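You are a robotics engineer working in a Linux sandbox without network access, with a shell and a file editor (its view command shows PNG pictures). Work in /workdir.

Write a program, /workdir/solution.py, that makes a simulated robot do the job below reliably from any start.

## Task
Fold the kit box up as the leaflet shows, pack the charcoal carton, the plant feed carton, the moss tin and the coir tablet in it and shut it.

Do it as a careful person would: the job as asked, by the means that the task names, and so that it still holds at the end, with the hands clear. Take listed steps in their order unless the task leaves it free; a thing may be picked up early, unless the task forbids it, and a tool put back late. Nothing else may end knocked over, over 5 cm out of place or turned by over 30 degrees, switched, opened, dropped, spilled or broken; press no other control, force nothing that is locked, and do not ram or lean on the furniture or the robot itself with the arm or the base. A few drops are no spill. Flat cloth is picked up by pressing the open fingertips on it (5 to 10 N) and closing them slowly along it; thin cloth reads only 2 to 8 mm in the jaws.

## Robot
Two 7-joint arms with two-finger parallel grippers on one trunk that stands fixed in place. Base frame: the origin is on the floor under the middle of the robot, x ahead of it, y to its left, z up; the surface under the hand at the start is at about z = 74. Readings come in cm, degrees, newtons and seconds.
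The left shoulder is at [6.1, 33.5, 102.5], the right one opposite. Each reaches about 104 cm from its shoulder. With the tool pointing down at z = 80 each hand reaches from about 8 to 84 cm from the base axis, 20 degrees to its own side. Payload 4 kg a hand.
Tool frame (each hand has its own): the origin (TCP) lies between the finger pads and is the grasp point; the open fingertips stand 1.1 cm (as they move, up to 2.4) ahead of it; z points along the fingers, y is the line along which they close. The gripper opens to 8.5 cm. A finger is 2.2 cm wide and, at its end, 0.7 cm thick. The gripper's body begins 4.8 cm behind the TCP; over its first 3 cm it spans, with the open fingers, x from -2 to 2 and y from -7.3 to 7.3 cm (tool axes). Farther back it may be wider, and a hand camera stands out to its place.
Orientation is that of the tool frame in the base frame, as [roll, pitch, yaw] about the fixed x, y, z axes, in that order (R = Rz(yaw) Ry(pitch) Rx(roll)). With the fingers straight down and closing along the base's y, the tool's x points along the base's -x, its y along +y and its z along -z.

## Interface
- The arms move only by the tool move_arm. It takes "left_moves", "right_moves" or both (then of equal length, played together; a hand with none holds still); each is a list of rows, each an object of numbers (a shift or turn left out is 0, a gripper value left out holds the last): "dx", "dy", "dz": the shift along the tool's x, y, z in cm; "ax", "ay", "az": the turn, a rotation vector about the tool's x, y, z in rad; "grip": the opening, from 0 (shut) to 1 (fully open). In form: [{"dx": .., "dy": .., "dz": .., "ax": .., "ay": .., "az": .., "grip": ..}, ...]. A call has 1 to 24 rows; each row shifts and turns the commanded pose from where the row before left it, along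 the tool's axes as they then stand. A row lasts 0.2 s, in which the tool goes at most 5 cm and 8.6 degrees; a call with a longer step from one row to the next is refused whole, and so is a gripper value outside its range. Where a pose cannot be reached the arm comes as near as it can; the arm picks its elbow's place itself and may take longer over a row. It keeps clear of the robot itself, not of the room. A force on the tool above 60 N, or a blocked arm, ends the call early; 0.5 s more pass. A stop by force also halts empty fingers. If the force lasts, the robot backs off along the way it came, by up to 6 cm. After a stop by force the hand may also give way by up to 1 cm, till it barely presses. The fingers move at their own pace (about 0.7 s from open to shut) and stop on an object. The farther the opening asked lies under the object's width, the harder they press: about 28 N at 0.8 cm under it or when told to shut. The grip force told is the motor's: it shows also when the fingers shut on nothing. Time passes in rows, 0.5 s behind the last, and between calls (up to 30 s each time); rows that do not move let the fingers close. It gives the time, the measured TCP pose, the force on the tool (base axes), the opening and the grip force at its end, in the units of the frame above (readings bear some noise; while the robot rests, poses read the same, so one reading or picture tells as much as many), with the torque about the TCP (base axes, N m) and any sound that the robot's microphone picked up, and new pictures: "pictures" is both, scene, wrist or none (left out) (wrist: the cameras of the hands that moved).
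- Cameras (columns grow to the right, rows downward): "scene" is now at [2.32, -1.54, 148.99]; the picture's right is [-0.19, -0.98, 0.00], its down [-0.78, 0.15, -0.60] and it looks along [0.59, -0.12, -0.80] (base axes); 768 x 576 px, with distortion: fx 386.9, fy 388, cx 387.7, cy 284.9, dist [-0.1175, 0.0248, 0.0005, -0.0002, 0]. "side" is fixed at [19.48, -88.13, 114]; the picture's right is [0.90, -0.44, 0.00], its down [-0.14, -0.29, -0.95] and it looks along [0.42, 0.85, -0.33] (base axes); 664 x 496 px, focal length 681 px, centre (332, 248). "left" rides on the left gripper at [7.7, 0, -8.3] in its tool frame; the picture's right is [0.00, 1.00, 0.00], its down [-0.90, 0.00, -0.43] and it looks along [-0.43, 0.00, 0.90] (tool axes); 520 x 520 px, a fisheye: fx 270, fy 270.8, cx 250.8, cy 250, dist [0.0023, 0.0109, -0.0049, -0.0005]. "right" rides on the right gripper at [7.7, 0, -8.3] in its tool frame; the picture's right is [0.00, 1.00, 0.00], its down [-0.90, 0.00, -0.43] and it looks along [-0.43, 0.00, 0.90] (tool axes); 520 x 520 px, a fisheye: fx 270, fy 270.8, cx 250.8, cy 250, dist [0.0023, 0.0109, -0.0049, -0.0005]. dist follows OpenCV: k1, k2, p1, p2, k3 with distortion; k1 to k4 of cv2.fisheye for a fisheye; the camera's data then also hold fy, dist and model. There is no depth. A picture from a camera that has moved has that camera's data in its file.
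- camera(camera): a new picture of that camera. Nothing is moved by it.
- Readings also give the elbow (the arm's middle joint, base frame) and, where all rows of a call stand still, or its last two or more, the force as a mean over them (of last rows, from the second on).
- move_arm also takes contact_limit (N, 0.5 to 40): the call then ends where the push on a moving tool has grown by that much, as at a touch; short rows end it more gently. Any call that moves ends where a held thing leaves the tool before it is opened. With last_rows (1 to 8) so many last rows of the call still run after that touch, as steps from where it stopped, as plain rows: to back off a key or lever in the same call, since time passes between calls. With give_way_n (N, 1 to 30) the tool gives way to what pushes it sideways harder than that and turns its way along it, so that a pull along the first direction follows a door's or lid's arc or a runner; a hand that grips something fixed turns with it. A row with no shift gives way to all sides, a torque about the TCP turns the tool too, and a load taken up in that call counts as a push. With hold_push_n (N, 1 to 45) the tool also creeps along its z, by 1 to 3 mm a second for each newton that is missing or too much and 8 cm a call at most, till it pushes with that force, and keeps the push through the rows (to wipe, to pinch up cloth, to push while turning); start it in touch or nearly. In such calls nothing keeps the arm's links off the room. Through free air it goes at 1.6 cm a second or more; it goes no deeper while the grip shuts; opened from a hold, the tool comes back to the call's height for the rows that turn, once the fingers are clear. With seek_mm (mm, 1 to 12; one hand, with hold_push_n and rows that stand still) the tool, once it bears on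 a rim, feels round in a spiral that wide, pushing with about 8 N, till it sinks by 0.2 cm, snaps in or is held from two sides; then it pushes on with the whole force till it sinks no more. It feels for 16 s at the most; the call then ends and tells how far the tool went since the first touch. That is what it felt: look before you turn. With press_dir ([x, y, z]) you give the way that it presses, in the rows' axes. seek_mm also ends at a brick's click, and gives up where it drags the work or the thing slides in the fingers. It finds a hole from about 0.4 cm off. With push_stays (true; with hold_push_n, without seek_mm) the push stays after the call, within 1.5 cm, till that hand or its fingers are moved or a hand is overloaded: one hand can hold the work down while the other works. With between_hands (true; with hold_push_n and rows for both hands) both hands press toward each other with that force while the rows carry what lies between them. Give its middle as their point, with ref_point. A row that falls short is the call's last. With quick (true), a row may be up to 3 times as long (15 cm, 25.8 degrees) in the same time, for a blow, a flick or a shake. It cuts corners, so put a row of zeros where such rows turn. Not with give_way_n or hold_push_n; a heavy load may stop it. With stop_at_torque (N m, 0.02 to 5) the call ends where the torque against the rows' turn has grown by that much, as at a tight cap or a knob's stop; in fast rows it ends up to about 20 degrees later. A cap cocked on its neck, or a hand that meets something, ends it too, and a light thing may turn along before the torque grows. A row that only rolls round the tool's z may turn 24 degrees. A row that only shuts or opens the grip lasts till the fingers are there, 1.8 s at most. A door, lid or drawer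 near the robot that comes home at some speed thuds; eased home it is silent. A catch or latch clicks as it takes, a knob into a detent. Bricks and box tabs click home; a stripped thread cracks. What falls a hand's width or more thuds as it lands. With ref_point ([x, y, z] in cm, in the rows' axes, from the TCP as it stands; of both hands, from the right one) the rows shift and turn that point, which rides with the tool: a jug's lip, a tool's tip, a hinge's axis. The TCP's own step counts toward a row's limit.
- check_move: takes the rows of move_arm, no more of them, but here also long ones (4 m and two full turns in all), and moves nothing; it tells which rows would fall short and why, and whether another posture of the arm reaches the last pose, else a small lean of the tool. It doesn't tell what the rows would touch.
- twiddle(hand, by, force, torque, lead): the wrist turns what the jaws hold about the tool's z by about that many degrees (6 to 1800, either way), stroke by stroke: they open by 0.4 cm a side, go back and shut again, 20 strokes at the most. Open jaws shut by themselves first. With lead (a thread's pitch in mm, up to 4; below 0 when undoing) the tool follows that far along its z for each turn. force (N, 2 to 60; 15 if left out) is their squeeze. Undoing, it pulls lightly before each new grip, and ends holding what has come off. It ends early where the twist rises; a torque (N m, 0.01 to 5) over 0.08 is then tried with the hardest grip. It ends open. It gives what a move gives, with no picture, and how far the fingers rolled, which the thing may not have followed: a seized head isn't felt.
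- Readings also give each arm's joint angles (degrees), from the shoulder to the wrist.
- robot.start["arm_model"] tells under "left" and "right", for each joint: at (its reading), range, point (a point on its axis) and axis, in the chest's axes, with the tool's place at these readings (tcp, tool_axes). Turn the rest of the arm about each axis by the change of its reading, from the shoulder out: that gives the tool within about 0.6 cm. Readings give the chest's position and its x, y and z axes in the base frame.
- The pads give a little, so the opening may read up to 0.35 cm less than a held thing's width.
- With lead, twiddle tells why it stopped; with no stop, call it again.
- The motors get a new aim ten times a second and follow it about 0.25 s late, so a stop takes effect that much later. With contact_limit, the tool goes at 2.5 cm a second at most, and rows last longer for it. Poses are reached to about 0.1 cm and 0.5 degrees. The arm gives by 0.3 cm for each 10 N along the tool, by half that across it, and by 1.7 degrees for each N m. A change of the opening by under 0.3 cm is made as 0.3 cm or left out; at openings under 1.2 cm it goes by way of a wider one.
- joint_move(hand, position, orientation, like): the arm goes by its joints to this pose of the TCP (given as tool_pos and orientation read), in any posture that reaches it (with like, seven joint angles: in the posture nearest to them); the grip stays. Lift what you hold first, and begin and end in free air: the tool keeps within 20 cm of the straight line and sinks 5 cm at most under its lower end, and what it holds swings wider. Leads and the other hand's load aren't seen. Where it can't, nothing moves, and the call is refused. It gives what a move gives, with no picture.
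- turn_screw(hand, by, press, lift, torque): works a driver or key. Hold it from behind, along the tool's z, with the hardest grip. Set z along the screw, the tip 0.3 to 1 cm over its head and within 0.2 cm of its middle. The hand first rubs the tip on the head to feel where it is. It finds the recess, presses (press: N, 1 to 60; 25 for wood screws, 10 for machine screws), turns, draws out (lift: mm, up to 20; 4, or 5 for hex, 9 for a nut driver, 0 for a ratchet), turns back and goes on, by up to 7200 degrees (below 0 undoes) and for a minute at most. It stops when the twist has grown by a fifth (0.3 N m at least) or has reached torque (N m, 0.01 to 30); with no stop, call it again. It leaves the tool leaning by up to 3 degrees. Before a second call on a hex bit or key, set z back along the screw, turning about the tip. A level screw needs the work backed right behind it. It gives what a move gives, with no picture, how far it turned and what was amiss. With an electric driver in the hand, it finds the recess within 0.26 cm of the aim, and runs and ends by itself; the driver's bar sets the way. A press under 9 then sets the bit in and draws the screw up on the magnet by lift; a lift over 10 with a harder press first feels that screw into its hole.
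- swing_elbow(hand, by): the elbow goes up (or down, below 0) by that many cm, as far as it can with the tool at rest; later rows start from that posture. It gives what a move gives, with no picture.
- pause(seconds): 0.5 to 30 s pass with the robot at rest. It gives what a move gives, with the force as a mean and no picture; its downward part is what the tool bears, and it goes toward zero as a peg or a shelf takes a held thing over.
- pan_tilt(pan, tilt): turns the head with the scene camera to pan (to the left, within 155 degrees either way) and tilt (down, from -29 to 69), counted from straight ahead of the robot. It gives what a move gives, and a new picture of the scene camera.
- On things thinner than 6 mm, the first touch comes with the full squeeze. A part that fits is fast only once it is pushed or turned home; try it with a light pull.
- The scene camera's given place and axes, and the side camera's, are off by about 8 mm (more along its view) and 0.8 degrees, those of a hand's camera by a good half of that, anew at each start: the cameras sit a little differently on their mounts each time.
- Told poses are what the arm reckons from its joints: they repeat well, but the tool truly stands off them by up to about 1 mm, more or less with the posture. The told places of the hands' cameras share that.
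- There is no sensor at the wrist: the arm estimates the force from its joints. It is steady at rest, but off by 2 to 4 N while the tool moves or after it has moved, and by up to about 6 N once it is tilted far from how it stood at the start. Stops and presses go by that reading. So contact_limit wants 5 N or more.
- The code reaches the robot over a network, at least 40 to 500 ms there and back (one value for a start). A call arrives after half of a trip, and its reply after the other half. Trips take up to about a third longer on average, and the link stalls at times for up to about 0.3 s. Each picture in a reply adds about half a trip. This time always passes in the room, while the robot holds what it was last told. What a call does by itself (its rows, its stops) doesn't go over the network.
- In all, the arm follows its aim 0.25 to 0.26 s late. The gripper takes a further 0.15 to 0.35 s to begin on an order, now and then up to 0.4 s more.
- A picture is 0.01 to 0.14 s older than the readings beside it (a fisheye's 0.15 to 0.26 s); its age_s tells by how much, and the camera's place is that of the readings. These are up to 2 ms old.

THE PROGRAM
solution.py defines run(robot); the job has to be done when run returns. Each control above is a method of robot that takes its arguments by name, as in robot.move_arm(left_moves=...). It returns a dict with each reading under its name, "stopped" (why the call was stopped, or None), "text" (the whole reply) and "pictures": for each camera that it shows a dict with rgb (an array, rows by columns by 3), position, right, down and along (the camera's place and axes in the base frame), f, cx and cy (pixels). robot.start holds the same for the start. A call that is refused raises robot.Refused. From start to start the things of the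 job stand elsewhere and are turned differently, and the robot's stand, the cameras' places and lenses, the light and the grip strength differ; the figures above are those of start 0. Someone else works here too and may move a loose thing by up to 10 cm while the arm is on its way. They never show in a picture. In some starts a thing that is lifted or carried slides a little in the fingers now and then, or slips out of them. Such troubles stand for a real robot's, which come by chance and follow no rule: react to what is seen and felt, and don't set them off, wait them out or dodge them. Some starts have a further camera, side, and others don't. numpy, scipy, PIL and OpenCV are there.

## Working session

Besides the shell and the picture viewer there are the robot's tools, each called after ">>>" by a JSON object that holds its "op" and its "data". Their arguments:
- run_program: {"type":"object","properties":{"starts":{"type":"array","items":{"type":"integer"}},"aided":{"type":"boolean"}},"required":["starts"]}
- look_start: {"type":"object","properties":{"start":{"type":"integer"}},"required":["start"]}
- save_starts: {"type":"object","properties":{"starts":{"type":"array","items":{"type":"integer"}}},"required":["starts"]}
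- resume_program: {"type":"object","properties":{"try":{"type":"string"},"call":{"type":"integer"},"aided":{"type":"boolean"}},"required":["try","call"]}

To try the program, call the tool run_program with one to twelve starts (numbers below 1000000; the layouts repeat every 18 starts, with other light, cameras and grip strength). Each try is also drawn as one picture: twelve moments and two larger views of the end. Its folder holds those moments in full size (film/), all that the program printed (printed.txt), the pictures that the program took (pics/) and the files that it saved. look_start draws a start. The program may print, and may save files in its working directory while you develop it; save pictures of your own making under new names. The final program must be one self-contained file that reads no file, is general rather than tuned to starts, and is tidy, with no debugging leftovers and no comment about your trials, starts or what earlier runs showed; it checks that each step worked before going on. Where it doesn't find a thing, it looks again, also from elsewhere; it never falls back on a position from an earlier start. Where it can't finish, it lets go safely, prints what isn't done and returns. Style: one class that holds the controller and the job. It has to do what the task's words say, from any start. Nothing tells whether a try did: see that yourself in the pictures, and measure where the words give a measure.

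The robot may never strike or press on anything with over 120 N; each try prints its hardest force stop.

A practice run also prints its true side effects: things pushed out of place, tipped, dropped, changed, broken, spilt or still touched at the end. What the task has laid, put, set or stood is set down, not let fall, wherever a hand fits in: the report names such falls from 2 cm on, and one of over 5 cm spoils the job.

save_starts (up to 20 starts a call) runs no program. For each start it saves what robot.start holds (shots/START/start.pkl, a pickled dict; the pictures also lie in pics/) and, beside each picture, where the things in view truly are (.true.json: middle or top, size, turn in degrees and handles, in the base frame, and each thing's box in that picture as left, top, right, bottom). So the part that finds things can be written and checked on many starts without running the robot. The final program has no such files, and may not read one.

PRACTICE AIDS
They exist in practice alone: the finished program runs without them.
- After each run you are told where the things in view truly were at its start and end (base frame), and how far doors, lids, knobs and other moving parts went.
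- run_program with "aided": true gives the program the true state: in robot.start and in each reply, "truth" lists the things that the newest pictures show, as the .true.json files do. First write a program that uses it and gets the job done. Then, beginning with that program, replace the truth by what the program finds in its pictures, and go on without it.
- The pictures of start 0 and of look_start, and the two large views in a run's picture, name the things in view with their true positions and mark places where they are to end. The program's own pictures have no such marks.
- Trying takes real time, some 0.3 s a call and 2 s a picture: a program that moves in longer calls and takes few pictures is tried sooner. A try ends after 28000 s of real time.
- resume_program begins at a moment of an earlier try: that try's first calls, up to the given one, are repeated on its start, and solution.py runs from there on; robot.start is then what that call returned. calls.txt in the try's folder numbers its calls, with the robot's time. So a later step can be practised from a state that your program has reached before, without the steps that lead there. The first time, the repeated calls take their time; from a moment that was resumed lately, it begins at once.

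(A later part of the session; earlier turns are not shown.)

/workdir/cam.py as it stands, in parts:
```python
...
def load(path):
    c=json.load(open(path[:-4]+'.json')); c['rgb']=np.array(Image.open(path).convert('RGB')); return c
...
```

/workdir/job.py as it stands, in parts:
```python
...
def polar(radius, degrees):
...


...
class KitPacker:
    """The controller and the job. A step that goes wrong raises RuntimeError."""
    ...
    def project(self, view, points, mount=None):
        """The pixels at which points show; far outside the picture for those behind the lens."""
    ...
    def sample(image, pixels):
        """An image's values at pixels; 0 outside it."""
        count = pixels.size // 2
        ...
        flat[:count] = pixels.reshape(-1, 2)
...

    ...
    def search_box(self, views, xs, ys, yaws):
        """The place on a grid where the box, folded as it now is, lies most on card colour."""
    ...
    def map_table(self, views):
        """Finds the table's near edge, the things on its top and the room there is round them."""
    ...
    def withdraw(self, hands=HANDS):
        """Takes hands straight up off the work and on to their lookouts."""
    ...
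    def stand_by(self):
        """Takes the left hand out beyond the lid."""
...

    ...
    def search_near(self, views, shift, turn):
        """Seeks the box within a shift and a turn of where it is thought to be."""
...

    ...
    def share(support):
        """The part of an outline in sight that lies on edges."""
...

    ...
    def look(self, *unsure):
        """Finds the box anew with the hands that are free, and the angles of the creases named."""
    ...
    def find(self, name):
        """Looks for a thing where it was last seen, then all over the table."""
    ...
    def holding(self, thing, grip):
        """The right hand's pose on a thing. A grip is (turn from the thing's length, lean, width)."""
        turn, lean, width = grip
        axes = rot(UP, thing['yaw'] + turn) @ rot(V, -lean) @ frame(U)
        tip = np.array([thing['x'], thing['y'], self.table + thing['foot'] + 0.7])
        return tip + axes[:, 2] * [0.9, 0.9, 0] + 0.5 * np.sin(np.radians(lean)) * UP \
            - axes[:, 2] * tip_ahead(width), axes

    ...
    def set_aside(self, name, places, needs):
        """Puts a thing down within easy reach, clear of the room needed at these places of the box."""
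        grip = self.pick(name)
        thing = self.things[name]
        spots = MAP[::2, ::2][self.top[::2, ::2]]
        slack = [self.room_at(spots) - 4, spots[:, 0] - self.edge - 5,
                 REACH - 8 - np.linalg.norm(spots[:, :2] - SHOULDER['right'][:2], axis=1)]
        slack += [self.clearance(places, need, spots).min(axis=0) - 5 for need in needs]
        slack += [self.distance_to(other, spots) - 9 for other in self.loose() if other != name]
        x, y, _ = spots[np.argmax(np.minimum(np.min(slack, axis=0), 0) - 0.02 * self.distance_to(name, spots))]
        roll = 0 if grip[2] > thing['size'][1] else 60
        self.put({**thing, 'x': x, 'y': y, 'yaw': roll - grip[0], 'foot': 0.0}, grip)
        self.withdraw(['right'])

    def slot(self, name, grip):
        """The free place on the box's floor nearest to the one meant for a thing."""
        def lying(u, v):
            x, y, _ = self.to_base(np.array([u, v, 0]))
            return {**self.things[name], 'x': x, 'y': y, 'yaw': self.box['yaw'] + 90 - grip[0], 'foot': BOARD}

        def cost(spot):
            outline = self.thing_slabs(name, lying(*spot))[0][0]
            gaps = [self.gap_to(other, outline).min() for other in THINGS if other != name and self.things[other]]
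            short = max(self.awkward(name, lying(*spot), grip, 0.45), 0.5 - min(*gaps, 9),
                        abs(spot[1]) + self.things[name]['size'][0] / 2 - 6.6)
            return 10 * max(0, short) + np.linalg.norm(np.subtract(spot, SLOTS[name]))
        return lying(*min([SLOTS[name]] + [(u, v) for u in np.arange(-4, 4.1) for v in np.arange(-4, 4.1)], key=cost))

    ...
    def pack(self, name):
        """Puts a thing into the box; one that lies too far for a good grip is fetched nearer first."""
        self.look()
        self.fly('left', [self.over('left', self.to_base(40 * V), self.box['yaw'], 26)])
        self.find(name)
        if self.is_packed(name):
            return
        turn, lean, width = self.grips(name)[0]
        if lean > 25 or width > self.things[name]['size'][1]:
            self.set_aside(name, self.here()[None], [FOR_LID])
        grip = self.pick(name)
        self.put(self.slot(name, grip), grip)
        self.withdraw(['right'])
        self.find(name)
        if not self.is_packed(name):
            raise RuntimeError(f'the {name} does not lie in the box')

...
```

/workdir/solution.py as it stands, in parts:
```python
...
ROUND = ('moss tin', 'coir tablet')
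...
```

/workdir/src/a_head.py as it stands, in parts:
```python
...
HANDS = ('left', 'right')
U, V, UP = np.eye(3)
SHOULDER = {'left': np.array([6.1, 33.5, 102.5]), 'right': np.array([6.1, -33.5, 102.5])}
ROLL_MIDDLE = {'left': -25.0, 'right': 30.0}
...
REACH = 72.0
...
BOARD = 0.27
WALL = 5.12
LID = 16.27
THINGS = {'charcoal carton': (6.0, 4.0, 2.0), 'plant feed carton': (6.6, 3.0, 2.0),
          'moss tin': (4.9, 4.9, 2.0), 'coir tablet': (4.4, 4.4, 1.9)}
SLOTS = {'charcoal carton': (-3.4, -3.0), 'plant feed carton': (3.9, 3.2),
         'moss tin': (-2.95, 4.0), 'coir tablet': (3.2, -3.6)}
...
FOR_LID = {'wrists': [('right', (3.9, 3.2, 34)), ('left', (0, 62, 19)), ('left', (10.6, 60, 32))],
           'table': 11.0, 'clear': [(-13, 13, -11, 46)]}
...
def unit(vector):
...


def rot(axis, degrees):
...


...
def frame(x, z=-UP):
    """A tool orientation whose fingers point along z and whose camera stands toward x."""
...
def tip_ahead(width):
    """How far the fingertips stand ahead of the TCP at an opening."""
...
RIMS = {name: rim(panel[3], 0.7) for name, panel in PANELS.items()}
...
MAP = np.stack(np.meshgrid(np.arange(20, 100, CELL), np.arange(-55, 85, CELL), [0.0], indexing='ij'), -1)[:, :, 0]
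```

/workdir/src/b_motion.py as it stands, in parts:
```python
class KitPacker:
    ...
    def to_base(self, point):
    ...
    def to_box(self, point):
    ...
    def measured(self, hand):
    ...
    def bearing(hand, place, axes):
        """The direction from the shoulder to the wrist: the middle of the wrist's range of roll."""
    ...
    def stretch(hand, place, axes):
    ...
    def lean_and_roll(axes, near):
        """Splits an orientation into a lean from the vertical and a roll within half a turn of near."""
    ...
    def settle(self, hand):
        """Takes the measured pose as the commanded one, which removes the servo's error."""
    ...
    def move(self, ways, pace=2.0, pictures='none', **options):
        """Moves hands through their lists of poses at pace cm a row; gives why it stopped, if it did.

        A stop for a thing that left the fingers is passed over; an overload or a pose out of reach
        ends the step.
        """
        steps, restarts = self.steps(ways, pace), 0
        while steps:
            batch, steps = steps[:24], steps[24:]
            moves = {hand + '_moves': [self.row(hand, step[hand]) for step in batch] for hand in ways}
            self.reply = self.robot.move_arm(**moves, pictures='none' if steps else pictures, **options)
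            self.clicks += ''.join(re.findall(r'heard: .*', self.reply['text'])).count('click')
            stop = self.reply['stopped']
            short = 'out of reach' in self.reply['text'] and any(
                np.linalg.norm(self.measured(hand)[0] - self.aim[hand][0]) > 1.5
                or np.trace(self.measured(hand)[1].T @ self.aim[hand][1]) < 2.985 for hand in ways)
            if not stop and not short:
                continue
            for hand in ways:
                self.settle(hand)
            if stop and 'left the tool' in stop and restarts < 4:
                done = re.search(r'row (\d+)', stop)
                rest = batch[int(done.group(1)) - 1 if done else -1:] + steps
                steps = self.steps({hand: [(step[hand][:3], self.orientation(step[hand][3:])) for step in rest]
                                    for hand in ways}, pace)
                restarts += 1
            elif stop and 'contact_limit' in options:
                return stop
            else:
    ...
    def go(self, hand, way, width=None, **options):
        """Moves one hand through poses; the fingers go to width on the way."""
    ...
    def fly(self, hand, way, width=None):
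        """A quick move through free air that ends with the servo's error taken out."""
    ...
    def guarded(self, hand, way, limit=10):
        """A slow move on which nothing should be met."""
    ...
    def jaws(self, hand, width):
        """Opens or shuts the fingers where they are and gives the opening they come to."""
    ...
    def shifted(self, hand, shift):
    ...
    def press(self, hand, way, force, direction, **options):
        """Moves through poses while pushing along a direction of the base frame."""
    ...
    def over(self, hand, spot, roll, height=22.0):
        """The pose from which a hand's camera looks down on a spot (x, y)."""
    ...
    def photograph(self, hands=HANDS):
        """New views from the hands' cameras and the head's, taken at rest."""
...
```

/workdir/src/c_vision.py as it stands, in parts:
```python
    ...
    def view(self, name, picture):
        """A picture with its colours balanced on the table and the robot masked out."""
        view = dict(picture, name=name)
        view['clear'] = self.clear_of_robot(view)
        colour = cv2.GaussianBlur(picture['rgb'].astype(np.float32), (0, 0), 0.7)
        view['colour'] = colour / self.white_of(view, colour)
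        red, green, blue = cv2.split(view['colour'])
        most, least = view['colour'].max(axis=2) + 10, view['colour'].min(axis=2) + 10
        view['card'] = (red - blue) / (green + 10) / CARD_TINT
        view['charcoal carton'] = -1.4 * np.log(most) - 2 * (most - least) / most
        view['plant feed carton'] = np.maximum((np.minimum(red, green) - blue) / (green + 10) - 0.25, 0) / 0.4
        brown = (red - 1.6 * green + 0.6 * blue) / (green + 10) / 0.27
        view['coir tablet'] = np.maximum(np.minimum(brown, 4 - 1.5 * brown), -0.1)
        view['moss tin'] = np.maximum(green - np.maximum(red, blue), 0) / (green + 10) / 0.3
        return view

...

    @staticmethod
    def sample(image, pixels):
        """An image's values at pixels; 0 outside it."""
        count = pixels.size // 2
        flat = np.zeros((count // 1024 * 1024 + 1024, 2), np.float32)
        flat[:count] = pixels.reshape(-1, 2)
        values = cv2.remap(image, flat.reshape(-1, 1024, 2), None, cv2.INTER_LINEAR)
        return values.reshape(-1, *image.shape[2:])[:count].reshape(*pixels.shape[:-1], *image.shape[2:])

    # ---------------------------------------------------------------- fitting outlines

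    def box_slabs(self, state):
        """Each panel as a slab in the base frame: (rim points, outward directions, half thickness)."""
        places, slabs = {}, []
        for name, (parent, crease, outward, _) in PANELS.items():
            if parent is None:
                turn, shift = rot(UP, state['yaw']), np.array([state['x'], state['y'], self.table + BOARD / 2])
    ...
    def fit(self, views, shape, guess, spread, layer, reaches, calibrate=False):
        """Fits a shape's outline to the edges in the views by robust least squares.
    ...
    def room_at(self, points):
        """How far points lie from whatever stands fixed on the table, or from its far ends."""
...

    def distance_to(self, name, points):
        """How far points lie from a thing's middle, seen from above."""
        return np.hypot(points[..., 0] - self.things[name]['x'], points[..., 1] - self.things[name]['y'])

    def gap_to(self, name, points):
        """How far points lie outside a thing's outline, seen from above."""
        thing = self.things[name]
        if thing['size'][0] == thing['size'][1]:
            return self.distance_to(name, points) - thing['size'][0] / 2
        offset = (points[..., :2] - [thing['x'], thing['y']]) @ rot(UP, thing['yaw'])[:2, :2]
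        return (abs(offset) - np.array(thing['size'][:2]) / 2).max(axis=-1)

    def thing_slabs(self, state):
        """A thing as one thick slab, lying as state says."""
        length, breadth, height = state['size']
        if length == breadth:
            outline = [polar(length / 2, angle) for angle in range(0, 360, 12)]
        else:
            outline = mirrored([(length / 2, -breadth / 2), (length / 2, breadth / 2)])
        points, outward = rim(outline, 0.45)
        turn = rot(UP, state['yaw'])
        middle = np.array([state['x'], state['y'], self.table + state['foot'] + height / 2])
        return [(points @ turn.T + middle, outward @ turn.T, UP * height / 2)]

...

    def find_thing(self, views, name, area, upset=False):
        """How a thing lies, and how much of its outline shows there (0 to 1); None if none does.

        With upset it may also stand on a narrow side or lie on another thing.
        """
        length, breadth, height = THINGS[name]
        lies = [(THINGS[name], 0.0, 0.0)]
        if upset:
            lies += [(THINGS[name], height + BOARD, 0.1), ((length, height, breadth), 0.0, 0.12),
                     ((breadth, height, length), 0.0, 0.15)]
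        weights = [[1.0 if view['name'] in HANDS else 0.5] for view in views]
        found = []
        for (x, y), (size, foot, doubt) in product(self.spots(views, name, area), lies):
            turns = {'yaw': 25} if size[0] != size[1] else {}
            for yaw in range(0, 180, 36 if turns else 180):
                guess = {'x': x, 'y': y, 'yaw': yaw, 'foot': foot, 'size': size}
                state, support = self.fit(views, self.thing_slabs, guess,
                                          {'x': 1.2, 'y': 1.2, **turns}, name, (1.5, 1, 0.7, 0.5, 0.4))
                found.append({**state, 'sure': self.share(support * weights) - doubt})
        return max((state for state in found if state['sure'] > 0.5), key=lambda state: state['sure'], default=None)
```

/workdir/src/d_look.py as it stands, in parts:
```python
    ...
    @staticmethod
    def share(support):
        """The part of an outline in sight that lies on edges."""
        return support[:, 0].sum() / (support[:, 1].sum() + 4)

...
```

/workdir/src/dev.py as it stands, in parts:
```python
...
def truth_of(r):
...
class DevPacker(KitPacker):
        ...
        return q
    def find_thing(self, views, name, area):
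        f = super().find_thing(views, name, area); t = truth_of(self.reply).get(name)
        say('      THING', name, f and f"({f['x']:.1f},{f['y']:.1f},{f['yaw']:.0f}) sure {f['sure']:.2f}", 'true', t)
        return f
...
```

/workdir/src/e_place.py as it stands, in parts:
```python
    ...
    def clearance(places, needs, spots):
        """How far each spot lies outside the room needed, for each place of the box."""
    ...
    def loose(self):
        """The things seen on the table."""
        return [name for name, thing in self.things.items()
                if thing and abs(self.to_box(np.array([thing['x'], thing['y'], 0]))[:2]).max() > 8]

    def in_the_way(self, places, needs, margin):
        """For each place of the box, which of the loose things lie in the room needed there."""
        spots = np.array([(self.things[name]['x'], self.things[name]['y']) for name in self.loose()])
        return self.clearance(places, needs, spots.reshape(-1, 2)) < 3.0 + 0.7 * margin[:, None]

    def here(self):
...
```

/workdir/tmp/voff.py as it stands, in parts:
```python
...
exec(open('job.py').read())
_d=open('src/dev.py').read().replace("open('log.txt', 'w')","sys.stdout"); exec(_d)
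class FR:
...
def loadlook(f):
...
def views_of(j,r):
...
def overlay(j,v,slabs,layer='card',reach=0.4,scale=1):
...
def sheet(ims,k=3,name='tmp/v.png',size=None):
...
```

```bash
cd /workdir && for s in 43 36; do echo == $s; grep -A14 'put:1323.*STOP' runs/031_start$s/log.txt | grep -E 'STOP|THING' | sed 's/\[\[.*\]\]//' | cut -c1-420; done; echo; grep -h -B1 -A1 'THING charcoal' runs/031_start43/log.txt | grep THING; grep -h 'THING charcoal' runs/031_start36/log.txt; grep -h 'THING charcoal' runs/031_start40/log.txt
```

```text
== 43
#345 714s put:1323<pack:1377 Fl[1,1,-2] R[-3.74,-17.33,5.64] w3.2 e14.44 j6=49 Fr[0,-1,0] STOP stopped in row 7 (right hand): the held thing left the tool; the commanded pose is now the measured one | stops so far: 1,the hardest at 60 N
#367 750s put:1323<pack:1377 Fl[0,1,-2] R[-3.27,-3.14,7.16] w3.1 e0.18 j6=63 Fr[-1,0,-1] STOP stopped in row 12 (right hand): the held thing left the tool; the commanded pose is now the measured one | stops so far: 1,the hardest at 60 N
== 36
#313 702s put:1323<pack:1377 Fl[-2,-1,-1] R[0.47,-15.08,6.79] w3.0 e12.69 j6=54 Fr[1,0,0] STOP stopped in row 10 (right hand): the held thing left the tool; the commanded pose is now the measured one

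      THING charcoal carton (44.7,-13.7,110) sure 0.77 true (44.6, -13.7, 75.0, -70.0, 0)
      THING plant feed carton (56.8,-2.4,-2) sure 0.98 true (56.6, -2.4, 75.0, 177.0, 0)
      THING charcoal carton (44.7,-13.7,110) sure 0.91 true (44.6, -13.7, 75.0, -70.0, 0)
      THING charcoal carton (44.7,-13.7,110) sure 0.88 true (44.6, -13.7, 75.0, -70.0, 0)
      THING charcoal carton (44.7,-13.6,110) sure 0.68 true (44.6, -13.7, 75.0, -70.0, 0)
      THING charcoal carton (44.9,-4.9,104) sure 0.77 true (44.8, -5.0, 75.0, -76.0, 0)
      THING charcoal carton (44.9,-4.9,104) sure 0.94 true (44.8, -5.0, 75.0, -76.0, 0)
      THING charcoal carton (45.0,-4.9,104) sure 0.70 true (44.8, -5.0, 75.0, -76.0, 0)
      THING charcoal carton (45.6,14.5,88) sure 0.94 true (45.5, 14.1, 75.3, 87.0, 180)
      THING charcoal carton (59.8,-23.4,26) sure 0.98 true (59.9, -23.4, 75.0, 27.0, 0)
      THING charcoal carton (59.8,-23.3,26) sure 0.91 true (59.9, -23.4, 75.0, 27.0, 0)
      THING charcoal carton (59.9,-23.3,27) sure 0.92 true (59.9, -23.4, 75.0, 27.0, 0)
      THING charcoal carton (59.8,-23.3,26) sure 0.93 true (59.9, -23.4, 75.0, 27.0, 0)
      THING charcoal carton (55.3,-10.8,57) sure 0.92 true (55.3, -10.9, 75.0, 57.0, 0)
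      THING charcoal carton (55.4,-10.8,57) sure 0.92 true (55.3, -10.9, 75.0, 57.0, 0)
      THING charcoal carton (55.3,-10.9,57) sure 0.75 true (55.3, -10.9, 75.0, 57.0, 0)
      THING charcoal carton (50.3,3.5,93) sure 0.84 true (50.3, 3.5, 75.3, 92.0, 0)
      THING charcoal carton (66.3,-16.0,-4) sure 0.83 true (66.3, -16.1, 75.0, 176.0, 0)
      THING charcoal carton (66.3,-16.0,-4) sure 0.79 true (66.3, -16.1, 75.0, 176.0, 0)
      THING charcoal carton (66.3,-16.0,-3) sure 0.79 true (66.3, -16.1, 75.0, 176.0, 0)
      THING charcoal carton (66.3,-16.1,-3) sure 0.77 true (66.3, -16.1, 75.0, 176.0, 0)
      THING charcoal carton (75.3,-18.9,-5) sure 0.74 true (75.3, -19.0, 75.0, 175.0, 0)
      THING charcoal carton (75.3,-18.9,-5) sure 0.73 true (75.3, -19.0, 75.0, 175.0, 0)
      THING charcoal carton (75.3,-19.0,-5) sure 0.78 true (75.3, -19.0, 75.0, 175.0, 0)
      THING charcoal carton (54.1,5.0,93) sure 0.76 true (54.1, 5.0, 75.3, -87.0, 0)
```

```bash
cd /workdir && for d in runs/031_*; do grep -E '^=====|put:1326|put:1327|put:1325|pick:1302' $d/log.txt | awk '/^=====/{n=$2" "$3" "$4} /^#/{for(i=1;i<=NF;i++) if($i ~ /^w[0-9]/ && $(i-1) ~ /^R/) print n, $3, $i}' ; done | sed 's/<.* w/ w/' | grep pack | sort | uniq -c | awk '{print $4,$5,$6"x"$1}' | tr '\n' ';'; echo; grep -h 'put:132[567]' runs/031_start81/log.txt | cut -c1-200 | head -8
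```

```text
charcoal pick:1302 w3.3x1;charcoal pick:1302 w3.9x3;charcoal pick:1302 w4.0x8;charcoal put:1326 w3.9x2;charcoal put:1326 w4.0x6;charcoal put:1327 w3.9x2;charcoal put:1327 w4.0x6;coir pick:1302 w4.3x10;coir put:1326 w4.3x10;coir put:1327 w4.2x1;coir put:1327 w4.3x9;moss pick:1302 w4.8x2;moss pick:1302 w4.9x7;moss put:1326 w4.8x2;moss put:1326 w4.9x7;moss put:1327 w4.8x2;moss put:1327 w4.9x7;plant pick:1302 w3.0x10;plant put:1326 w3.0x10;plant put:1327 w3.0x10;
#287 614s put:1326<pack:1377 Fl[0,0,2] R[-3.44,-2.97,3.45] w4.0 e0.05 j6=61 Fr[0,0,1]
#288 616s put:1327<pack:1377 Fl[0,0,2] R[-3.41,-2.9,0.95] w4.0 e0.13 j6=59 Fr[1,1,2]
#309 652s put:1326<pack:1377 Fl[-1,0,0] R[4.02,3.05,3.51] w3.0 e0.05 j6=79 Fr[0,1,2]
#310 653s put:1327<pack:1377 Fl[-1,0,0] R[4.0,3.09,0.96] w3.0 e0.12 j6=76 Fr[1,0,1]
#331 693s put:1326<pack:1377 Fl[2,0,1] R[-2.91,3.95,3.52] w4.9 e0.09 j6=78 Fr[1,0,1]
#332 695s put:1327<pack:1377 Fl[2,0,1] R[-2.94,3.97,1.07] w4.9 e0.21 j6=76 Fr[0,1,4]
#353 728s put:1326<pack:1377 Fl[0,0,1] R[3.18,-3.55,3.54] w4.3 e0.10 j6=78 Fr[1,0,1]
#354 730s put:1327<pack:1377 Fl[-1,0,1] R[3.18,-3.55,0.97] w4.3 e0.13 j6=75 Fr[0,1,0]
```

```bash
cd /workdir && cat > src/h_things.py <<'EOF'

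    # ---------------------------------------------------------------- the things

    def holding(self, thing, grip):
        """The right hand's pose on a thing. A grip is (turn from the thing's length, lean, width)."""
        turn, lean, width = grip
        axes = rot(UP, thing['yaw'] + turn) @ rot(V, -lean) @ frame(U)
        tip = np.array([thing['x'], thing['y'], self.table + thing['foot'] + 0.7])
        tip += axes[:, 2] * [0.9, 0.9, 0] + 0.5 * np.sin(np.radians(lean)) * UP
        return tip - axes[:, 2] * tip_ahead(width), axes

    def others(self, name):
        return [other for other, thing in self.things.items() if thing and other != name]

    def leeway(self, name, points):
        """How much room there is between these points and the tray's walls or the things but one."""
        walls = abs(abs(self.to_box(points)[:, :2]).max(axis=1) - 8.2) - 1.2
        return min([walls.min()] + [self.gap_to(other, points).min() for other in self.others(name)])

    def finger_room(self, name, thing, grip, play):
        """The leeway of fingers that stand play off a thing."""
        corners = [(x, side * (grip[2] / 2 + play + 0.9), 0) for side in (-1, 1) for x in (-1.1, 0, 1.1)]
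        return self.leeway(name, self.middle(thing) + corners @ self.holding(thing, grip)[1].T)

    def awkward(self, name, thing, grip, play):
        """By how many cm a grip on a thing lacks reach or room."""
        place, axes = self.holding(thing, grip)
        roll = self.lean_and_roll(axes, ROLL_MIDDLE['right'])[2] - self.bearing('right', place, axes)
        return max(self.stretch('right', place, axes) - (REACH - 1), (abs(roll) - 130) / 10,
                   -self.finger_room(name, thing, grip, play))

    def best_grip(self, name):
        """The grip on a thing that is most upright and needs the least turning."""
        def effort(grip):
            roll = (thing['yaw'] + grip[0] - self.box['yaw'] - 60 + 180) % 360 - 180
            return (20 * max(0, self.awkward(name, thing, grip, 0.8) + 0.3) + grip[1] / 15 + abs(roll) / 150
                    + 5 * (grip[1] > 25 or grip[2] > breadth))

        thing = self.things[name]
        length, breadth, _ = thing['size']
        return min([(turn, lean, length if turn % 180 else breadth)
                    for turn in range(0, 360, 15 if length == breadth else 90) for lean in (0, 12, 25, 45)],
                   key=effort)

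    def pick(self, name, grip):
        """Takes a thing in the right hand, after a look from just above whether it still lies there."""
        place, axes = self.holding(self.things[name], grip)
        self.fly('right', [(place - back * axes[:, 2], axes) for back in (12, 6)], min(8.5, grip[2] + 1.6))
        seen = self.find_thing(self.photograph(['right']), name, self.around(self.middle(self.things[name]), 12))
        if seen and seen['sure'] > 0.75 and self.distance_to(name, self.middle(seen)) > 1:
            self.things[name] = seen
            raise RuntimeError(f'the {name} has been moved')
        self.go('right', [(place - 3 * axes[:, 2], axes)])
        self.guarded('right', [(place, axes)])
        self.jaws('right', grip[2] - 0.7)
        self.carried = name
        self.check_hold()

    def holds(self):
        return self.width('right') > self.opening['right'] + 0.25

    def check_hold(self):
        if not self.holds():
            raise RuntimeError(f'the {self.carried} is not in the hand')

    def carry(self, start, goal, grip):
        """Carries a thing low but over the tray's walls and lowers it; gives whether it came all the way down."""
        first, last = (self.lean_and_roll(self.holding(end, grip)[1], ROLL_MIDDLE['right'])[2]
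                       for end in (start, goal))
        way = []
        for part in np.linspace(0, 1, 13):
            thing = {key: start[key] + part * (goal[key] - start[key]) for key in 'xy'}
            foot = np.interp(self.off_middle(thing), (15, 20), (6.6, 3.0))
            way.append(self.holding({**thing, 'yaw': start['yaw'] + part * (last - first), 'foot': foot}, grip))
        for poses in (way[:1], way[1:]):
            self.go('right', poses, pace=2.5)
            self.check_hold()
        self.settle('right')
        down = self.holding({**goal, 'foot': goal['foot'] - 0.1}, grip)
        self.go('right', [down], pace=0.5, contact_limit=7)
        self.check_hold()
        return self.measured('right')[0][2] - down[0][2] < 1.5

    def put(self, goal, grip):
        """Sets the carried thing down at goal or, if something is in the way there, back where it was."""
        start = self.things[self.carried]
        if not self.carry(start, goal, grip):
            self.carry(goal, start, grip)
            goal = start
        self.jaws('right', min(8.5, grip[2] + 0.9))
        self.things[self.carried], self.carried = goal, None
        self.fly('right', [self.shifted('right', -9 * self.aim['right'][1][:, 2])])
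        self.withdraw(['right'])

    def set_aside(self, name, places, needs):
        """Puts a thing down within easy reach, clear of the room needed at these places of the box."""
        thing, grip = self.things[name], self.best_grip(name)
        spots = MAP[::2, ::2][self.top[::2, ::2]]
        slack = [self.room_at(spots) - 4, spots[:, 0] - self.edge - 5,
                 REACH - 8 - np.linalg.norm(spots[:, :2] - SHOULDER['right'][:2], axis=1)]
        slack += [self.clearance(places, need, spots).min(axis=0) - 5 for need in needs]
        slack += [self.distance_to(other, spots) - 9 for other in self.others(name)]
        x, y, _ = spots[np.argmax(np.minimum(np.min(slack, axis=0), 0) - 0.02 * self.distance_to(name, spots))]
        roll = 0 if grip[2] > thing['size'][1] else 60
        self.pick(name, grip)
        self.put({**thing, 'x': x, 'y': y, 'yaw': roll - grip[0], 'foot': 0.0}, grip)

    def nudge(self, name):
        """Draws a thing away from what hems it in with a fingertip on its top; one on end tips over."""
        thing = self.things[name]
        near = [self.to_base(point) for point in RIMS['floor'][0]]
        near += [self.middle(self.things[other]) for other in self.others(name)] * 8
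        away = (self.middle(thing) - near) * [1, 1, 0]
        way = unit((away / np.linalg.norm(away, axis=1, keepdims=True) ** 4).sum(axis=0))
        if thing['size'][2] > HEADROOM:
            across = rot(UP, thing['yaw']) @ V
            way = across * np.sign(across @ way)
        axes = frame(way * np.sign(way @ (U + V)))
        top = self.middle(thing) + (self.table + thing['foot'] + thing['size'][2] + tip_ahead(0)) * UP
        self.fly('right', [(top + z * UP, axes) for z in (12, 5)], 0)
        self.go('right', [(top - 0.5 * UP, axes)], pace=0.5, contact_limit=6)
        self.press('right', [self.shifted('right', 2.5 * way)], 7, -UP, pace=0.3)
        self.settle('right')
        self.withdraw(['right'])

    def slot(self, name, grip):
        """The free place on the box's floor nearest to the one meant for a thing."""
        def lying(u, v, roll):
            x, y, _ = self.to_base(np.array([u, v, 0]))
            return {**self.things[name], 'x': x, 'y': y, 'yaw': self.box['yaw'] + roll - grip[0], 'foot': BOARD}

        def cost(place):
            thing = lying(*place)
            body = np.vstack([self.thing_slabs(thing)[0][0], self.middle(thing)])
            short = max(0, self.awkward(name, thing, grip, 0.45), 0.4 - self.leeway(name, body))
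            return 10 * short + np.linalg.norm(np.subtract(place[:2], SLOTS[name])) + (place[2] != 90)

        return lying(*min([(*SLOTS[name], 90), *product(range(-4, 5), range(-4, 5), (90, 0))], key=cost))

    def is_packed(self, name):
        """Whether a thing lies in the tray, under its rim and clear of where the wings and the flap come down."""
        thing = self.things[name]
        outline = self.to_box(self.thing_slabs(thing)[0][0])
        return abs(outline[:, :2]).max() < 7.2 and thing['foot'] + thing['size'][2] < HEADROOM

    def pack(self, name):
        """Works on a thing till it is seen to lie well in the box."""
        self.look()
        self.stand_by()
        for _ in range(6):
            self.find(name)
            if self.is_packed(name):
                return
            thing, grip = self.things[name], self.best_grip(name)
            if thing['size'][2] > HEADROOM or self.finger_room(name, thing, grip, 0.8) < -0.3:
                self.nudge(name)
                self.look()
                self.stand_by()
            elif self.off_middle(thing) > 8 and (grip[1] > 25 or grip[2] > thing['size'][1]):
                self.set_aside(name, self.here()[None], [FOR_LID])
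            else:
                goal = self.slot(name, grip)
                self.pick(name, grip)
                self.put(goal, grip)
        raise RuntimeError(f'the {name} does not lie in the box')
EOF
python3 - <<'EOF'
import re
def sub(f,a,b,n=1):
    s=open(f).read(); assert s.count(a)>=1,(f,a); open(f,'w').write(s.replace(a,b) if n==0 else s.replace(a,b,n))
sub('src/a_head.py',"LID = 16.27\n","LID = 16.27\nHEADROOM = 4.5\n")
sub('src/b_motion.py','''        A stop for a thing that left the fingers is passed over; an overload or a pose out of reach
        ends the step.''','''        A stop for card that left the fingers is passed over; a lost thing, an overload or a pose
        out of reach ends the step.''')
sub('src/b_motion.py',"""            if stop and 'left the tool' in stop and restarts < 4:""","""            if stop and 'left the tool' in stop and restarts < 4 and not self.carried:""")
sub('src/c_vision.py','''    def distance_to(self, name, points):
        """How far points lie from a thing's middle, seen from above."""
        return np.hypot(points[..., 0] - self.things[name]['x'], points[..., 1] - self.things[name]['y'])
''','''    @staticmethod
    def middle(thing):
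        return np.array([thing['x'], thing['y'], 0.0])

    def off_middle(self, thing):
        """How far a thing lies from the middle of the box's floor, along u or v."""
        return abs(self.to_box(self.middle(thing))[:2]).max()

    def distance_to(self, name, points):
        """How far points lie from a thing's middle, seen from above."""
        return np.linalg.norm((points - self.middle(self.things[name]))[..., :2], axis=-1)

    def around(self, spot, radius):
        """The part of the table's top that lies within radius of a spot."""
        return self.top & (np.linalg.norm(MAP[..., :2] - spot[:2], axis=-1) < radius)
''')
sub('src/c_vision.py',"""offset = (points[..., :2] - [thing['x'], thing['y']]) @ rot(UP, thing['yaw'])[:2, :2]""","""offset = ((points - self.middle(thing)) @ rot(UP, thing['yaw']))[..., :2]""")
sub('src/c_vision.py',"""        middle = np.array([state['x'], state['y'], self.table + state['foot'] + height / 2])
""","""        middle = self.middle(state) + (self.table + state['foot'] + height / 2) * UP
""")
sub('src/c_vision.py',"""        weights = [[1.0 if view['name'] in HANDS else 0.5] for view in views]
""","""        near = [view for view in views if view['name'] in HANDS]
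""")
sub('src/c_vision.py',"""self.fit(views, self.thing_slabs, guess,""","""self.fit(near, self.thing_slabs, guess,""")
sub('src/c_vision.py',"""self.share(support * weights) - doubt""","""self.share(support) - doubt""")
sub('src/e_place.py','''        return [name for name, thing in self.things.items()
                if thing and abs(self.to_box(np.array([thing['x'], thing['y'], 0]))[:2]).max() > 8]
''','''        return [name for name, thing in self.things.items() if thing and self.off_middle(thing) > 8]
''')
sub('src/e_place.py','''        spots = np.array([(self.things[name]['x'], self.things[name]['y']) for name in self.loose()])
        return self.clearance(places, needs, spots.reshape(-1, 2))''','''        spots = np.array([self.middle(self.things[name]) for name in self.loose()])
        return self.clearance(places, needs, spots.reshape(-1, 3))''')
sub('src/dev.py',"""    def find_thing(self, views, name, area):
        f = super().find_thing(views, name, area)""","""    def find_thing(self, views, name, area, upset=False):
        f = super().find_thing(views, name, area, upset)""")
sub('src/dev.py',"""sure {f['sure']:.2f}", 'true', t)""","""sure {f['sure']:.2f}" + (f" LIE {f['size']} {f['foot']}" if f['foot'] or f['size'] != THINGS[name] else ''), 'true', t, sys._getframe(1).f_code.co_name)""")
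EOF
python3 tmp/t9.py 2>&1 | cut -c1-200 | tail -40; python3 tmp/t6.py 2>&1 | tail -20 | cut -c1-200
```

```text
   FP start36 304 charcoal carton {'x': 58.31, 'y': 17.33, 'yaw': 170.53, 'foot': 0.0, 'size': [6.0, 4.0, 2.0], 'sure': 0.74}
   FP start36 326 charcoal carton {'x': 58.19, 'y': 17.23, 'yaw': 170.93, 'foot': 0.0, 'size': [6.0, 4.0, 2.0], 'sure': 0.8}
start37 280 charcoal carton close true (67.4, -10.9, 75.0, -102.0, 0) None
   FP start38 355 charcoal carton {'x': 42.65, 'y': 24.75, 'yaw': 1.85, 'foot': 0.0, 'size': [6.0, 4.0, 2.0], 'sure': 0.71}
start38 359 charcoal carton close true (43.1, -11.0, 75.0, -93.0, 0) None
start39 274 charcoal carton close true (72.1, -19.6, 75.0, 21.0, 0) {'x': 38.27, 'y': -5.54, 'yaw': 163.11, 'foot': 0.0, 'size': [6.0, 4.0, 2.0], 'sure': 0.81}
start43 340 charcoal carton close true (44.6, -13.7, 75.0, -70.0, 0) None
start49 290 charcoal carton find true (72.1, -4.1, 75.0, 16.0, 0) None
start49 298 charcoal carton close true (72.1, -4.1, 75.0, 16.0, 0) None
start52 356 charcoal carton close true (64.8, -8.3, 75.0, 76.0, 0) None
start81 281 charcoal carton close true (57.2, -17.0, 75.0, 52.0, 0) None
('charcoal carton', 'box') 10 sure [0.79 0.88 0.88 0.88] med 0.89 err [0.16 0.17 0.39]
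('charcoal carton', 'close') 16 sure [0. 0. 0. 0.] med 0.69 err [ 9.    9.   36.64]
('charcoal carton', 'find') 17 sure [0.   0.6  0.67 0.69] med 0.75 err [0.16 0.17 9.  ]
('coir tablet', 'box') 10 sure [0.74 0.85 0.85 0.85] med 0.85 err [0.13 0.13 0.13]
('coir tablet', 'close') 13 sure [0.85 0.85 0.85 0.88] med 0.88 err [0.15 0.15 0.26]
('coir tablet', 'find') 13 sure [0.81 0.88 0.88 0.88] med 0.88 err [0.14 0.15 0.19]
('moss tin', 'box') 10 sure [0.88 0.88 0.88 0.88] med 0.88 err [0.11 0.12 0.17]
('moss tin', 'close') 13 sure [0.76 0.76 0.79 0.82] med 0.85 err [0.19 0.2  0.2 ]
('moss tin', 'find') 13 sure [0.88 0.88 0.88 0.88] med 0.88 err [0.15 0.15 0.19]
('plant feed carton', 'box') 10 sure [0.79 0.79 0.79 0.79] med 0.81 err [0.18 0.24 0.29]
('plant feed carton', 'close') 12 sure [0.55 0.89 0.91 0.91] med 0.91 err [0.17 0.18 0.24]
('plant feed carton', 'find') 12 sure [0.91 0.92 0.92 0.92] med 0.92 err [0.16 0.2  0.2 ]
0.08784312209826987
Traceback (most recent call last):
  File "/workdir/tmp/t6.py", line 15, in <module>
    go(i,j,vs,t)
    ~~^^^^^^^^^^
  File "/workdir/tmp/t6.py", line 7, in go
    s+=' | None' if f is None else f" | {f['x']-t[n][0]:+.1f} {f['y']-t[n][1]:+.1f} {0 if n in ROUND else (f['yaw']-t[n][3]+90)%180-90:+.0f} s{f['sure']:.2f}"
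                                                                                               ^^^^^
NameError: name 'ROUND' is not defined
```

```bash
cd /workdir && cat > tmp/t10.py <<'EOF'
exec(open('tmp/voff.py').read())
ims=[]; name='charcoal carton'
for d,n,g in [('031_start49',290,None),('031_start38',355,None),('031_start37',280,None),('031_start52',356,None),('031_start36',326,(58.19,17.23,171)),('031_start38',355,(42.65,24.75,2)),('031_start39',274,(38.27,-5.54,163)),('031_start40',290,None)]:
    d='runs/'+d
    st=pickle.load(open(sorted(glob.glob(d+'/state_*'))[1],'rb')); r0=loadlook(d+'/look_0000.pkl')
    fs=[f for f in sorted(glob.glob(d+'/look_*')) if int(f[-8:-4])<=n]
    r=loadlook(fs[-1]); t=truth_of(r).get(name)
    j=KitPacker(FR(r0)); vars(j).update(r['job']); j.top=st['top']; vs=views_of(j,r)
    if g is None: g=(t[0],t[1],t[3])
    s={'x':g[0],'y':g[1],'yaw':g[2],'foot':0.0,'size':THINGS[name]}
    for v in vs:
        if v['name']!='right': continue
        im=overlay(j,v,j.thing_slabs(s),name,scale=2); p=np.clip((j.project(v,np.array([g[0],g[1],75]))*2).astype(int),150,890)
        ims.append(im[p[1]-150:p[1]+150,p[0]-150:p[0]+150])
sheet(ims,4)
EOF
python3 tmp/t10.py
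```

```text
(no output)
```

View /workdir/tmp/v.png

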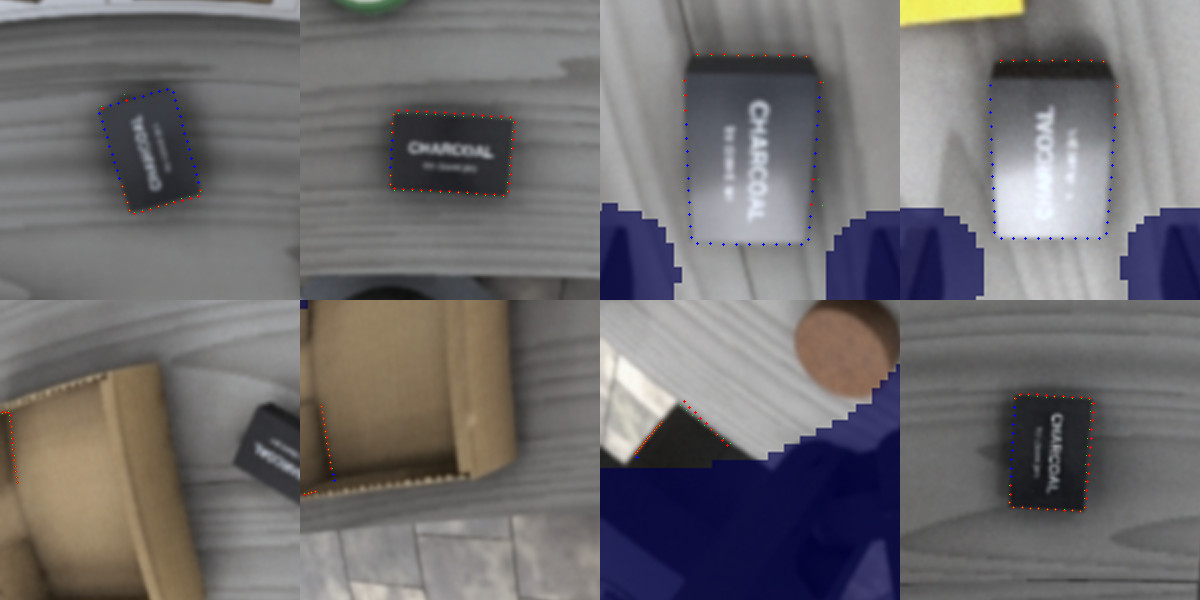

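```bash
cd /workdir && cat > tmp/t11.py <<'EOF'
exec(open('tmp/voff.py').read())
name='charcoal carton'
for d in sorted(glob.glob('runs/031_start*'))+sorted(glob.glob('runs/030_start*')):
    r0=loadlook(d+'/look_0000.pkl'); out={}
    for f in sorted(glob.glob(d+'/look_*'))[1:]:
        r=pickle.load(open(f,'rb')); t=truth_of(r).get(name)
        if t is None or t[2]>75.1 or 'job' not in r or len(r['job']['white'])<3: continue
        r=loadlook(f); j=KitPacker(FR(r0)); vars(j).update(r['job']); j.reply=r
        for nm in ('right','scene'):
            if nm not in r['pictures'] or len(out.get(nm,[]))>5: continue
            v=j.view(nm,r['pictures'][nm]); R=rot(UP,t[3])
            P=np.array([[t[0],t[1],76]+R@[a,b,0] for a in(-2,-1,0,1,2) for b in(-1.3,1.3)]); Q=np.array([[t[0],t[1],74]+R@[*polar(5.2,a),0] for a in range(0,360,20)])
            p,q=j.project(v,P),j.project(v,Q)
            if j.sample(v['clear'],p).min()<.99 or j.sample(v['clear'],q).min()<.99: continue
            c=np.median(j.sample(v['colour'],p),0); b=np.median(j.sample(v['colour'],q),0)
            out.setdefault(nm,[]).append([c[1],b[1],(c[2]-c[0])/(c[1]+10),(b[2]-b[0])/(b[1]+10),(c[1]-(c[0]+c[2])/2)/(c[1]+10)])
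    print(d[-7:],{k:np.round(np.median(v,0),2).tolist() for k,v in out.items()})
EOF
python3 tmp/t11.py
```

```text
start36 {'right': [104.1500015258789, 142.3300018310547, 0.07000000029802322, 0.0, -0.019999999552965164], 'scene': [42.02000045776367, 109.79000091552734, 0.07000000029802322, 0.0, -0.019999999552965164]}
start37 {'right': [54.54999923706055, 151.1999969482422, 0.09000000357627869, -0.0, -0.019999999552965164], 'scene': [42.06999969482422, 94.27999877929688, 0.05999999865889549, 0.019999999552965164, -0.009999999776482582]}
start38 {'right': [72.13999938964844, 125.95999908447266, 0.07000000029802322, -0.0, -0.019999999552965164], 'scene': [42.880001068115234, 93.0199966430664, 0.05000000074505806, 0.0, -0.009999999776482582]}
start39 {'right': [92.61000061035156, 152.42999267578125, 0.07999999821186066, 0.0, -0.009999999776482582], 'scene': [53.970001220703125, 130.30999755859375, 0.05000000074505806, -0.0, -0.009999999776482582]}
start40 {'right': [57.130001068115234, 119.54000091552734, 0.10999999940395355, 0.0, -0.019999999552965164], 'scene': [38.7400016784668, 88.30999755859375, 0.05000000074505806, 0.0, -0.009999999776482582]}
start41 {'right': [60.79999923706055, 155.47000122070312, 0.07999999821186066, -0.009999999776482582, -0.009999999776482582], 'scene': [49.36000061035156, 111.98999786376953, 0.05000000074505806, -0.009999999776482582, -0.009999999776482582]}
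start43 {'right': [88.73999786376953, 159.2899932861328, 0.10000000149011612, 0.009999999776482582, -0.029999999329447746], 'scene': [40.970001220703125, 100.05999755859375, 0.07000000029802322, 0.009999999776482582, -0.019999999552965164]}
start46 {'scene': [45.220001220703125, 102.29000091552734, 0.07999999821186066, 0.009999999776482582, -0.009999999776482582], 'right': [144.41000366210938, 142.2100067138672, 0.07000000029802322, 0.0, -0.019999999552965164]}
start48 {'right': [75.7699966430664, 102.29000091552734, 0.09000000357627869, 0.0, -0.019999999552965164], 'scene': [40.63999938964844, 89.56999969482422, 0.05999999865889549, 0.009999999776482582, -0.009999999776482582]}
start49 {'right': [54.45000076293945, 110.25, 0.10999999940395355, 0.009999999776482582, -0.019999999552965164], 'scene': [46.06999969482422, 106.0, 0.07000000029802322, 0.019999999552965164, -0.009999999776482582]}
start52 {'right': [77.63999938964844, 160.2899932861328, 0.03999999910593033, -0.019999999552965164, -0.009999999776482582], 'scene': [53.959999084472656, 129.69000244140625, 0.05000000074505806, -0.009999999776482582, -0.009999999776482582]}
start81 {'right': [81.94000244140625, 168.9499969482422, 0.07000000029802322, 0.009999999776482582, -0.029999999329447746], 'scene': [48.099998474121094, 118.97000122070312, 0.05999999865889549, 0.0, -0.029999999329447746]}
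start18 {'right': [75.26000213623047, 132.27999877929688, 0.09000000357627869, 0.0, -0.019999999552965164], 'scene': [46.84000015258789, 105.9000015258789, 0.05000000074505806, 0.0, -0.019999999552965164]}
start28 {'scene': [36.79999923706055, 88.9800033569336, 0.05000000074505806, 0.0, -0.0], 'right': [94.56999969482422, 125.4000015258789, 0.11999999731779099, 0.009999999776482582, -0.029999999329447746]}
start35 {'right': [68.0999984741211, 148.13999938964844, 0.07000000029802322, 0.0, -0.009999999776482582], 'scene': [42.959999084472656, 104.37999725341797, 0.05999999865889549, 0.0, -0.009999999776482582]}
start63 {'right': [52.220001220703125, 109.81999969482422, 0.05000000074505806, 0.009999999776482582, -0.019999999552965164], 'scene': [37.2599983215332, 89.16999816894531, 0.03999999910593033, 0.009999999776482582, -0.009999999776482582]}
```

```bash
cd /workdir && python3 - <<'EOF'
def sub(f,a,b,n=1):
    s=open(f).read(); assert s.count(a)>=1,(f,a); open(f,'w').write(s.replace(a,b) if n==0 else s.replace(a,b,n))
sub('src/c_vision.py',"""        most, least = view['colour'].max(axis=2) + 10, view['colour'].min(axis=2) + 10
""","")
sub('src/c_vision.py',"""        view['charcoal carton'] = -1.4 * np.log(most) - 2 * (most - least) / most
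""","""        cool = (blue - np.maximum(red, green)) / (green + 10)
        view['charcoal carton'] = 4 * np.clip(np.minimum(cool, 0.4 - 2 * cool), -0.2, 0.1) - 1.4 * np.log(green + 10)
""")
sub('src/c_vision.py',"""'sure': self.share(support) - doubt}""","""'sure': self.share(support, 34) - doubt}""")
sub('src/d_look.py','''    def share(support):
        """The part of an outline in sight that lies on edges."""
        return support[:, 0].sum() / (support[:, 1].sum() + 4)''','''    def share(support, least=0):
        """The part of an outline in sight that lies on edges; at least so many of its points count."""
        return support[:, 0].sum() / max(least, support[:, 1].sum() + 4)''')
sub('tmp/t6.py',"n in ROUND","THINGS[n][0]==THINGS[n][1]")
EOF
python3 tmp/t9.py 2>&1 | cut -c1-200 | grep -E 'charc|^0'; python3 tmp/t6.py 2>&1 | tail -20 | cut -c1-200
```

```text
start37 280 charcoal carton close true (67.4, -10.9, 75.0, -102.0, 0) None
start52 356 charcoal carton close true (64.8, -8.3, 75.0, 76.0, 0) None
   FP start35 268 charcoal carton {'x': 55.59, 'y': 24.65, 'yaw': -6.39, 'foot': 0.0, 'size': [6.0, 4.0, 2.0], 'sure': 0.53}
('charcoal carton', 'box') 10 sure [0.88 0.9  0.92 0.92] med 0.92 err [0.15 0.18 0.36]
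('charcoal carton', 'close') 16 sure [0.   0.   0.62 0.67] med 0.85 err [0.16 9.   9.  ]
('charcoal carton', 'find') 17 sure [0.79 0.81 0.9  0.9 ] med 0.92 err [0.12 0.13 0.15]
0.08602467319309312
0 edge 36.25 | -0.1 +0.0 -2 s0.95 | -0.1 -0.1 +11 s0.78 | -0.0 +0.3 +0 s0.69 | -0.1 +0.0 +0 s0.94 1.0
Traceback (most recent call last):
  File "/workdir/tmp/t6.py", line 15, in <module>
    go(i,j,vs,t)
    ~~^^^^^^^^^^
  File "/workdir/tmp/t6.py", line 10, in go
    m[~j.free,0]=np.minimum(255,m[~j.free,0].astype(int)+70); m[~j.top]//=2
                                   ^^^^^^
AttributeError: 'KitPacker' object has no attribute 'free'. Did you mean: 'force'?
```

```bash
cd /workdir && cat > tmp/t12.py <<'EOF'
exec(open('tmp/voff.py').read())
for d in sorted(glob.glob(sys.argv[1] if len(sys.argv)>1 else 'runs/03[01]_start*')):
    rs=[loadlook(f) for f in sorted(glob.glob(d+'/look_*'))[:3]]
    j=KitPacker(FR(rs[0])); vs=views_of(j,rs[0]); t=truth_of(rs[0])
    j.box=j.search_box(vs,np.arange(35,81,3),np.arange(-25,53,3),np.arange(-90,91,10))
    for r in rs[1:]: vs+=views_of(j,r); t={**truth_of(r),**t}
    j.search_near(vs,4,12)
    j.box,sup=j.fit(vs,j.box_slabs,j.box,{'x':3,'y':3,'yaw':8},'card',(2,1.5,1,.6,.4,.4,.4),calibrate=True)
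    j.map_table(vs); s=f"{d[-7:]} {j.share(sup):.2f} edge {j.edge}"
    for n in THINGS:
        f=j.things[n]
        s+=' | None' if f is None else f" | {f['x']-t[n][0]:+.1f} {f['y']-t[n][1]:+.1f} {0 if THINGS[n][0]==THINGS[n][1] else (f['yaw']-t[n][3]+90)%180-90:+.0f} s{f['sure']:.2f}"
    print(s)
EOF
python3 tmp/t12.py
```

```text
start18 0.99 edge 36.25 | +0.0 +0.0 -0 s0.97 | +0.2 +0.0 +1 s0.94 | -0.2 -0.1 +0 s0.77 | +0.0 +0.0 +0 s0.96
start28 0.99 edge 46.25 | -0.1 -0.1 +0 s0.80 | +0.1 +0.1 -1 s0.92 | -0.2 -0.2 +0 s0.85 | +0.1 -0.0 +0 s0.97
start35 0.99 edge 36.25 | +0.1 +0.1 +0 s0.98 | +0.2 +0.2 +0 s0.94 | +0.0 -0.0 +0 s0.87 | +0.1 +0.1 +0 s0.90
start63 0.99 edge 31.25 | +0.0 +0.0 +0 s0.97 | +0.2 +0.1 -1 s0.96 | -0.1 -0.1 +0 s0.90 | +0.0 +0.0 +0 s0.97
start36 0.99 edge 36.25 | -0.1 +0.0 -1 s0.98 | +0.1 -0.0 -1 s0.96 | -0.2 -0.0 +0 s0.77 | -0.1 -0.1 +0 s0.93
start37 0.89 edge 31.25 | +0.0 +0.1 +1 s0.96 | -0.0 +0.0 -1 s0.79 | +0.1 +0.0 +0 s0.85 | +0.0 -0.0 +0 s0.97
start38 0.99 edge 36.25 | -0.1 -0.1 -1 s0.97 | +0.2 -0.1 -1 s0.93 | -0.2 -0.2 +0 s0.85 | -0.1 -0.1 +0 s0.96
start39 0.93 edge 40.75 | -0.0 +0.0 +0 s0.98 | +0.2 +0.1 -2 s0.92 | -0.2 -0.2 +0 s0.71 | -0.0 -0.0 +0 s0.97
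start40 0.99 edge 41.25 | -0.0 +0.1 +1 s0.95 | +0.1 +0.1 +1 s0.92 | -0.1 -0.0 +0 s0.81 | -0.1 +0.1 +0 s0.82
start41 0.89 edge 41.25 | +0.2 -0.0 -0 s0.95 | +0.2 -0.2 -0 s0.85 | -0.1 -0.2 +0 s0.70 | +0.5 -0.4 +0 s0.73
start43 0.99 edge 36.25 | +0.1 -0.0 +1 s0.89 | +0.2 +0.0 +0 s0.95 | -0.1 -0.0 +0 s0.75 | +0.1 +0.2 +0 s0.95
start46 0.99 edge 46.25 | +0.0 +0.0 +0 s0.87 | +0.2 +0.1 +0 s0.92 | -0.2 +0.1 +0 s0.79 | +0.1 +0.0 +0 s0.95
start48 0.99 edge 41.25 | -0.1 -0.1 +0 s0.93 | -0.1 +0.1 +1 s0.97 | -0.2 -0.2 +0 s0.75 | -0.1 +0.0 +0 s0.95
start49 0.99 edge 40.75 | +0.0 +0.1 +0 s0.94 | +0.1 +0.0 +0 s0.97 | +0.1 -0.1 +0 s0.81 | None
start52 0.99 edge 36.25 | -0.1 +0.1 -0 s0.91 | -0.0 -0.1 -0 s0.88 | -0.3 -0.3 +0 s0.57 | -0.1 -0.1 +0 s0.94
start81 0.99 edge 31.25 | -0.0 +0.2 -0 s0.98 | +0.1 +0.2 -0 s0.94 | -0.1 -0.1 +0 s0.80 | -0.0 +0.1 +0 s0.97
```

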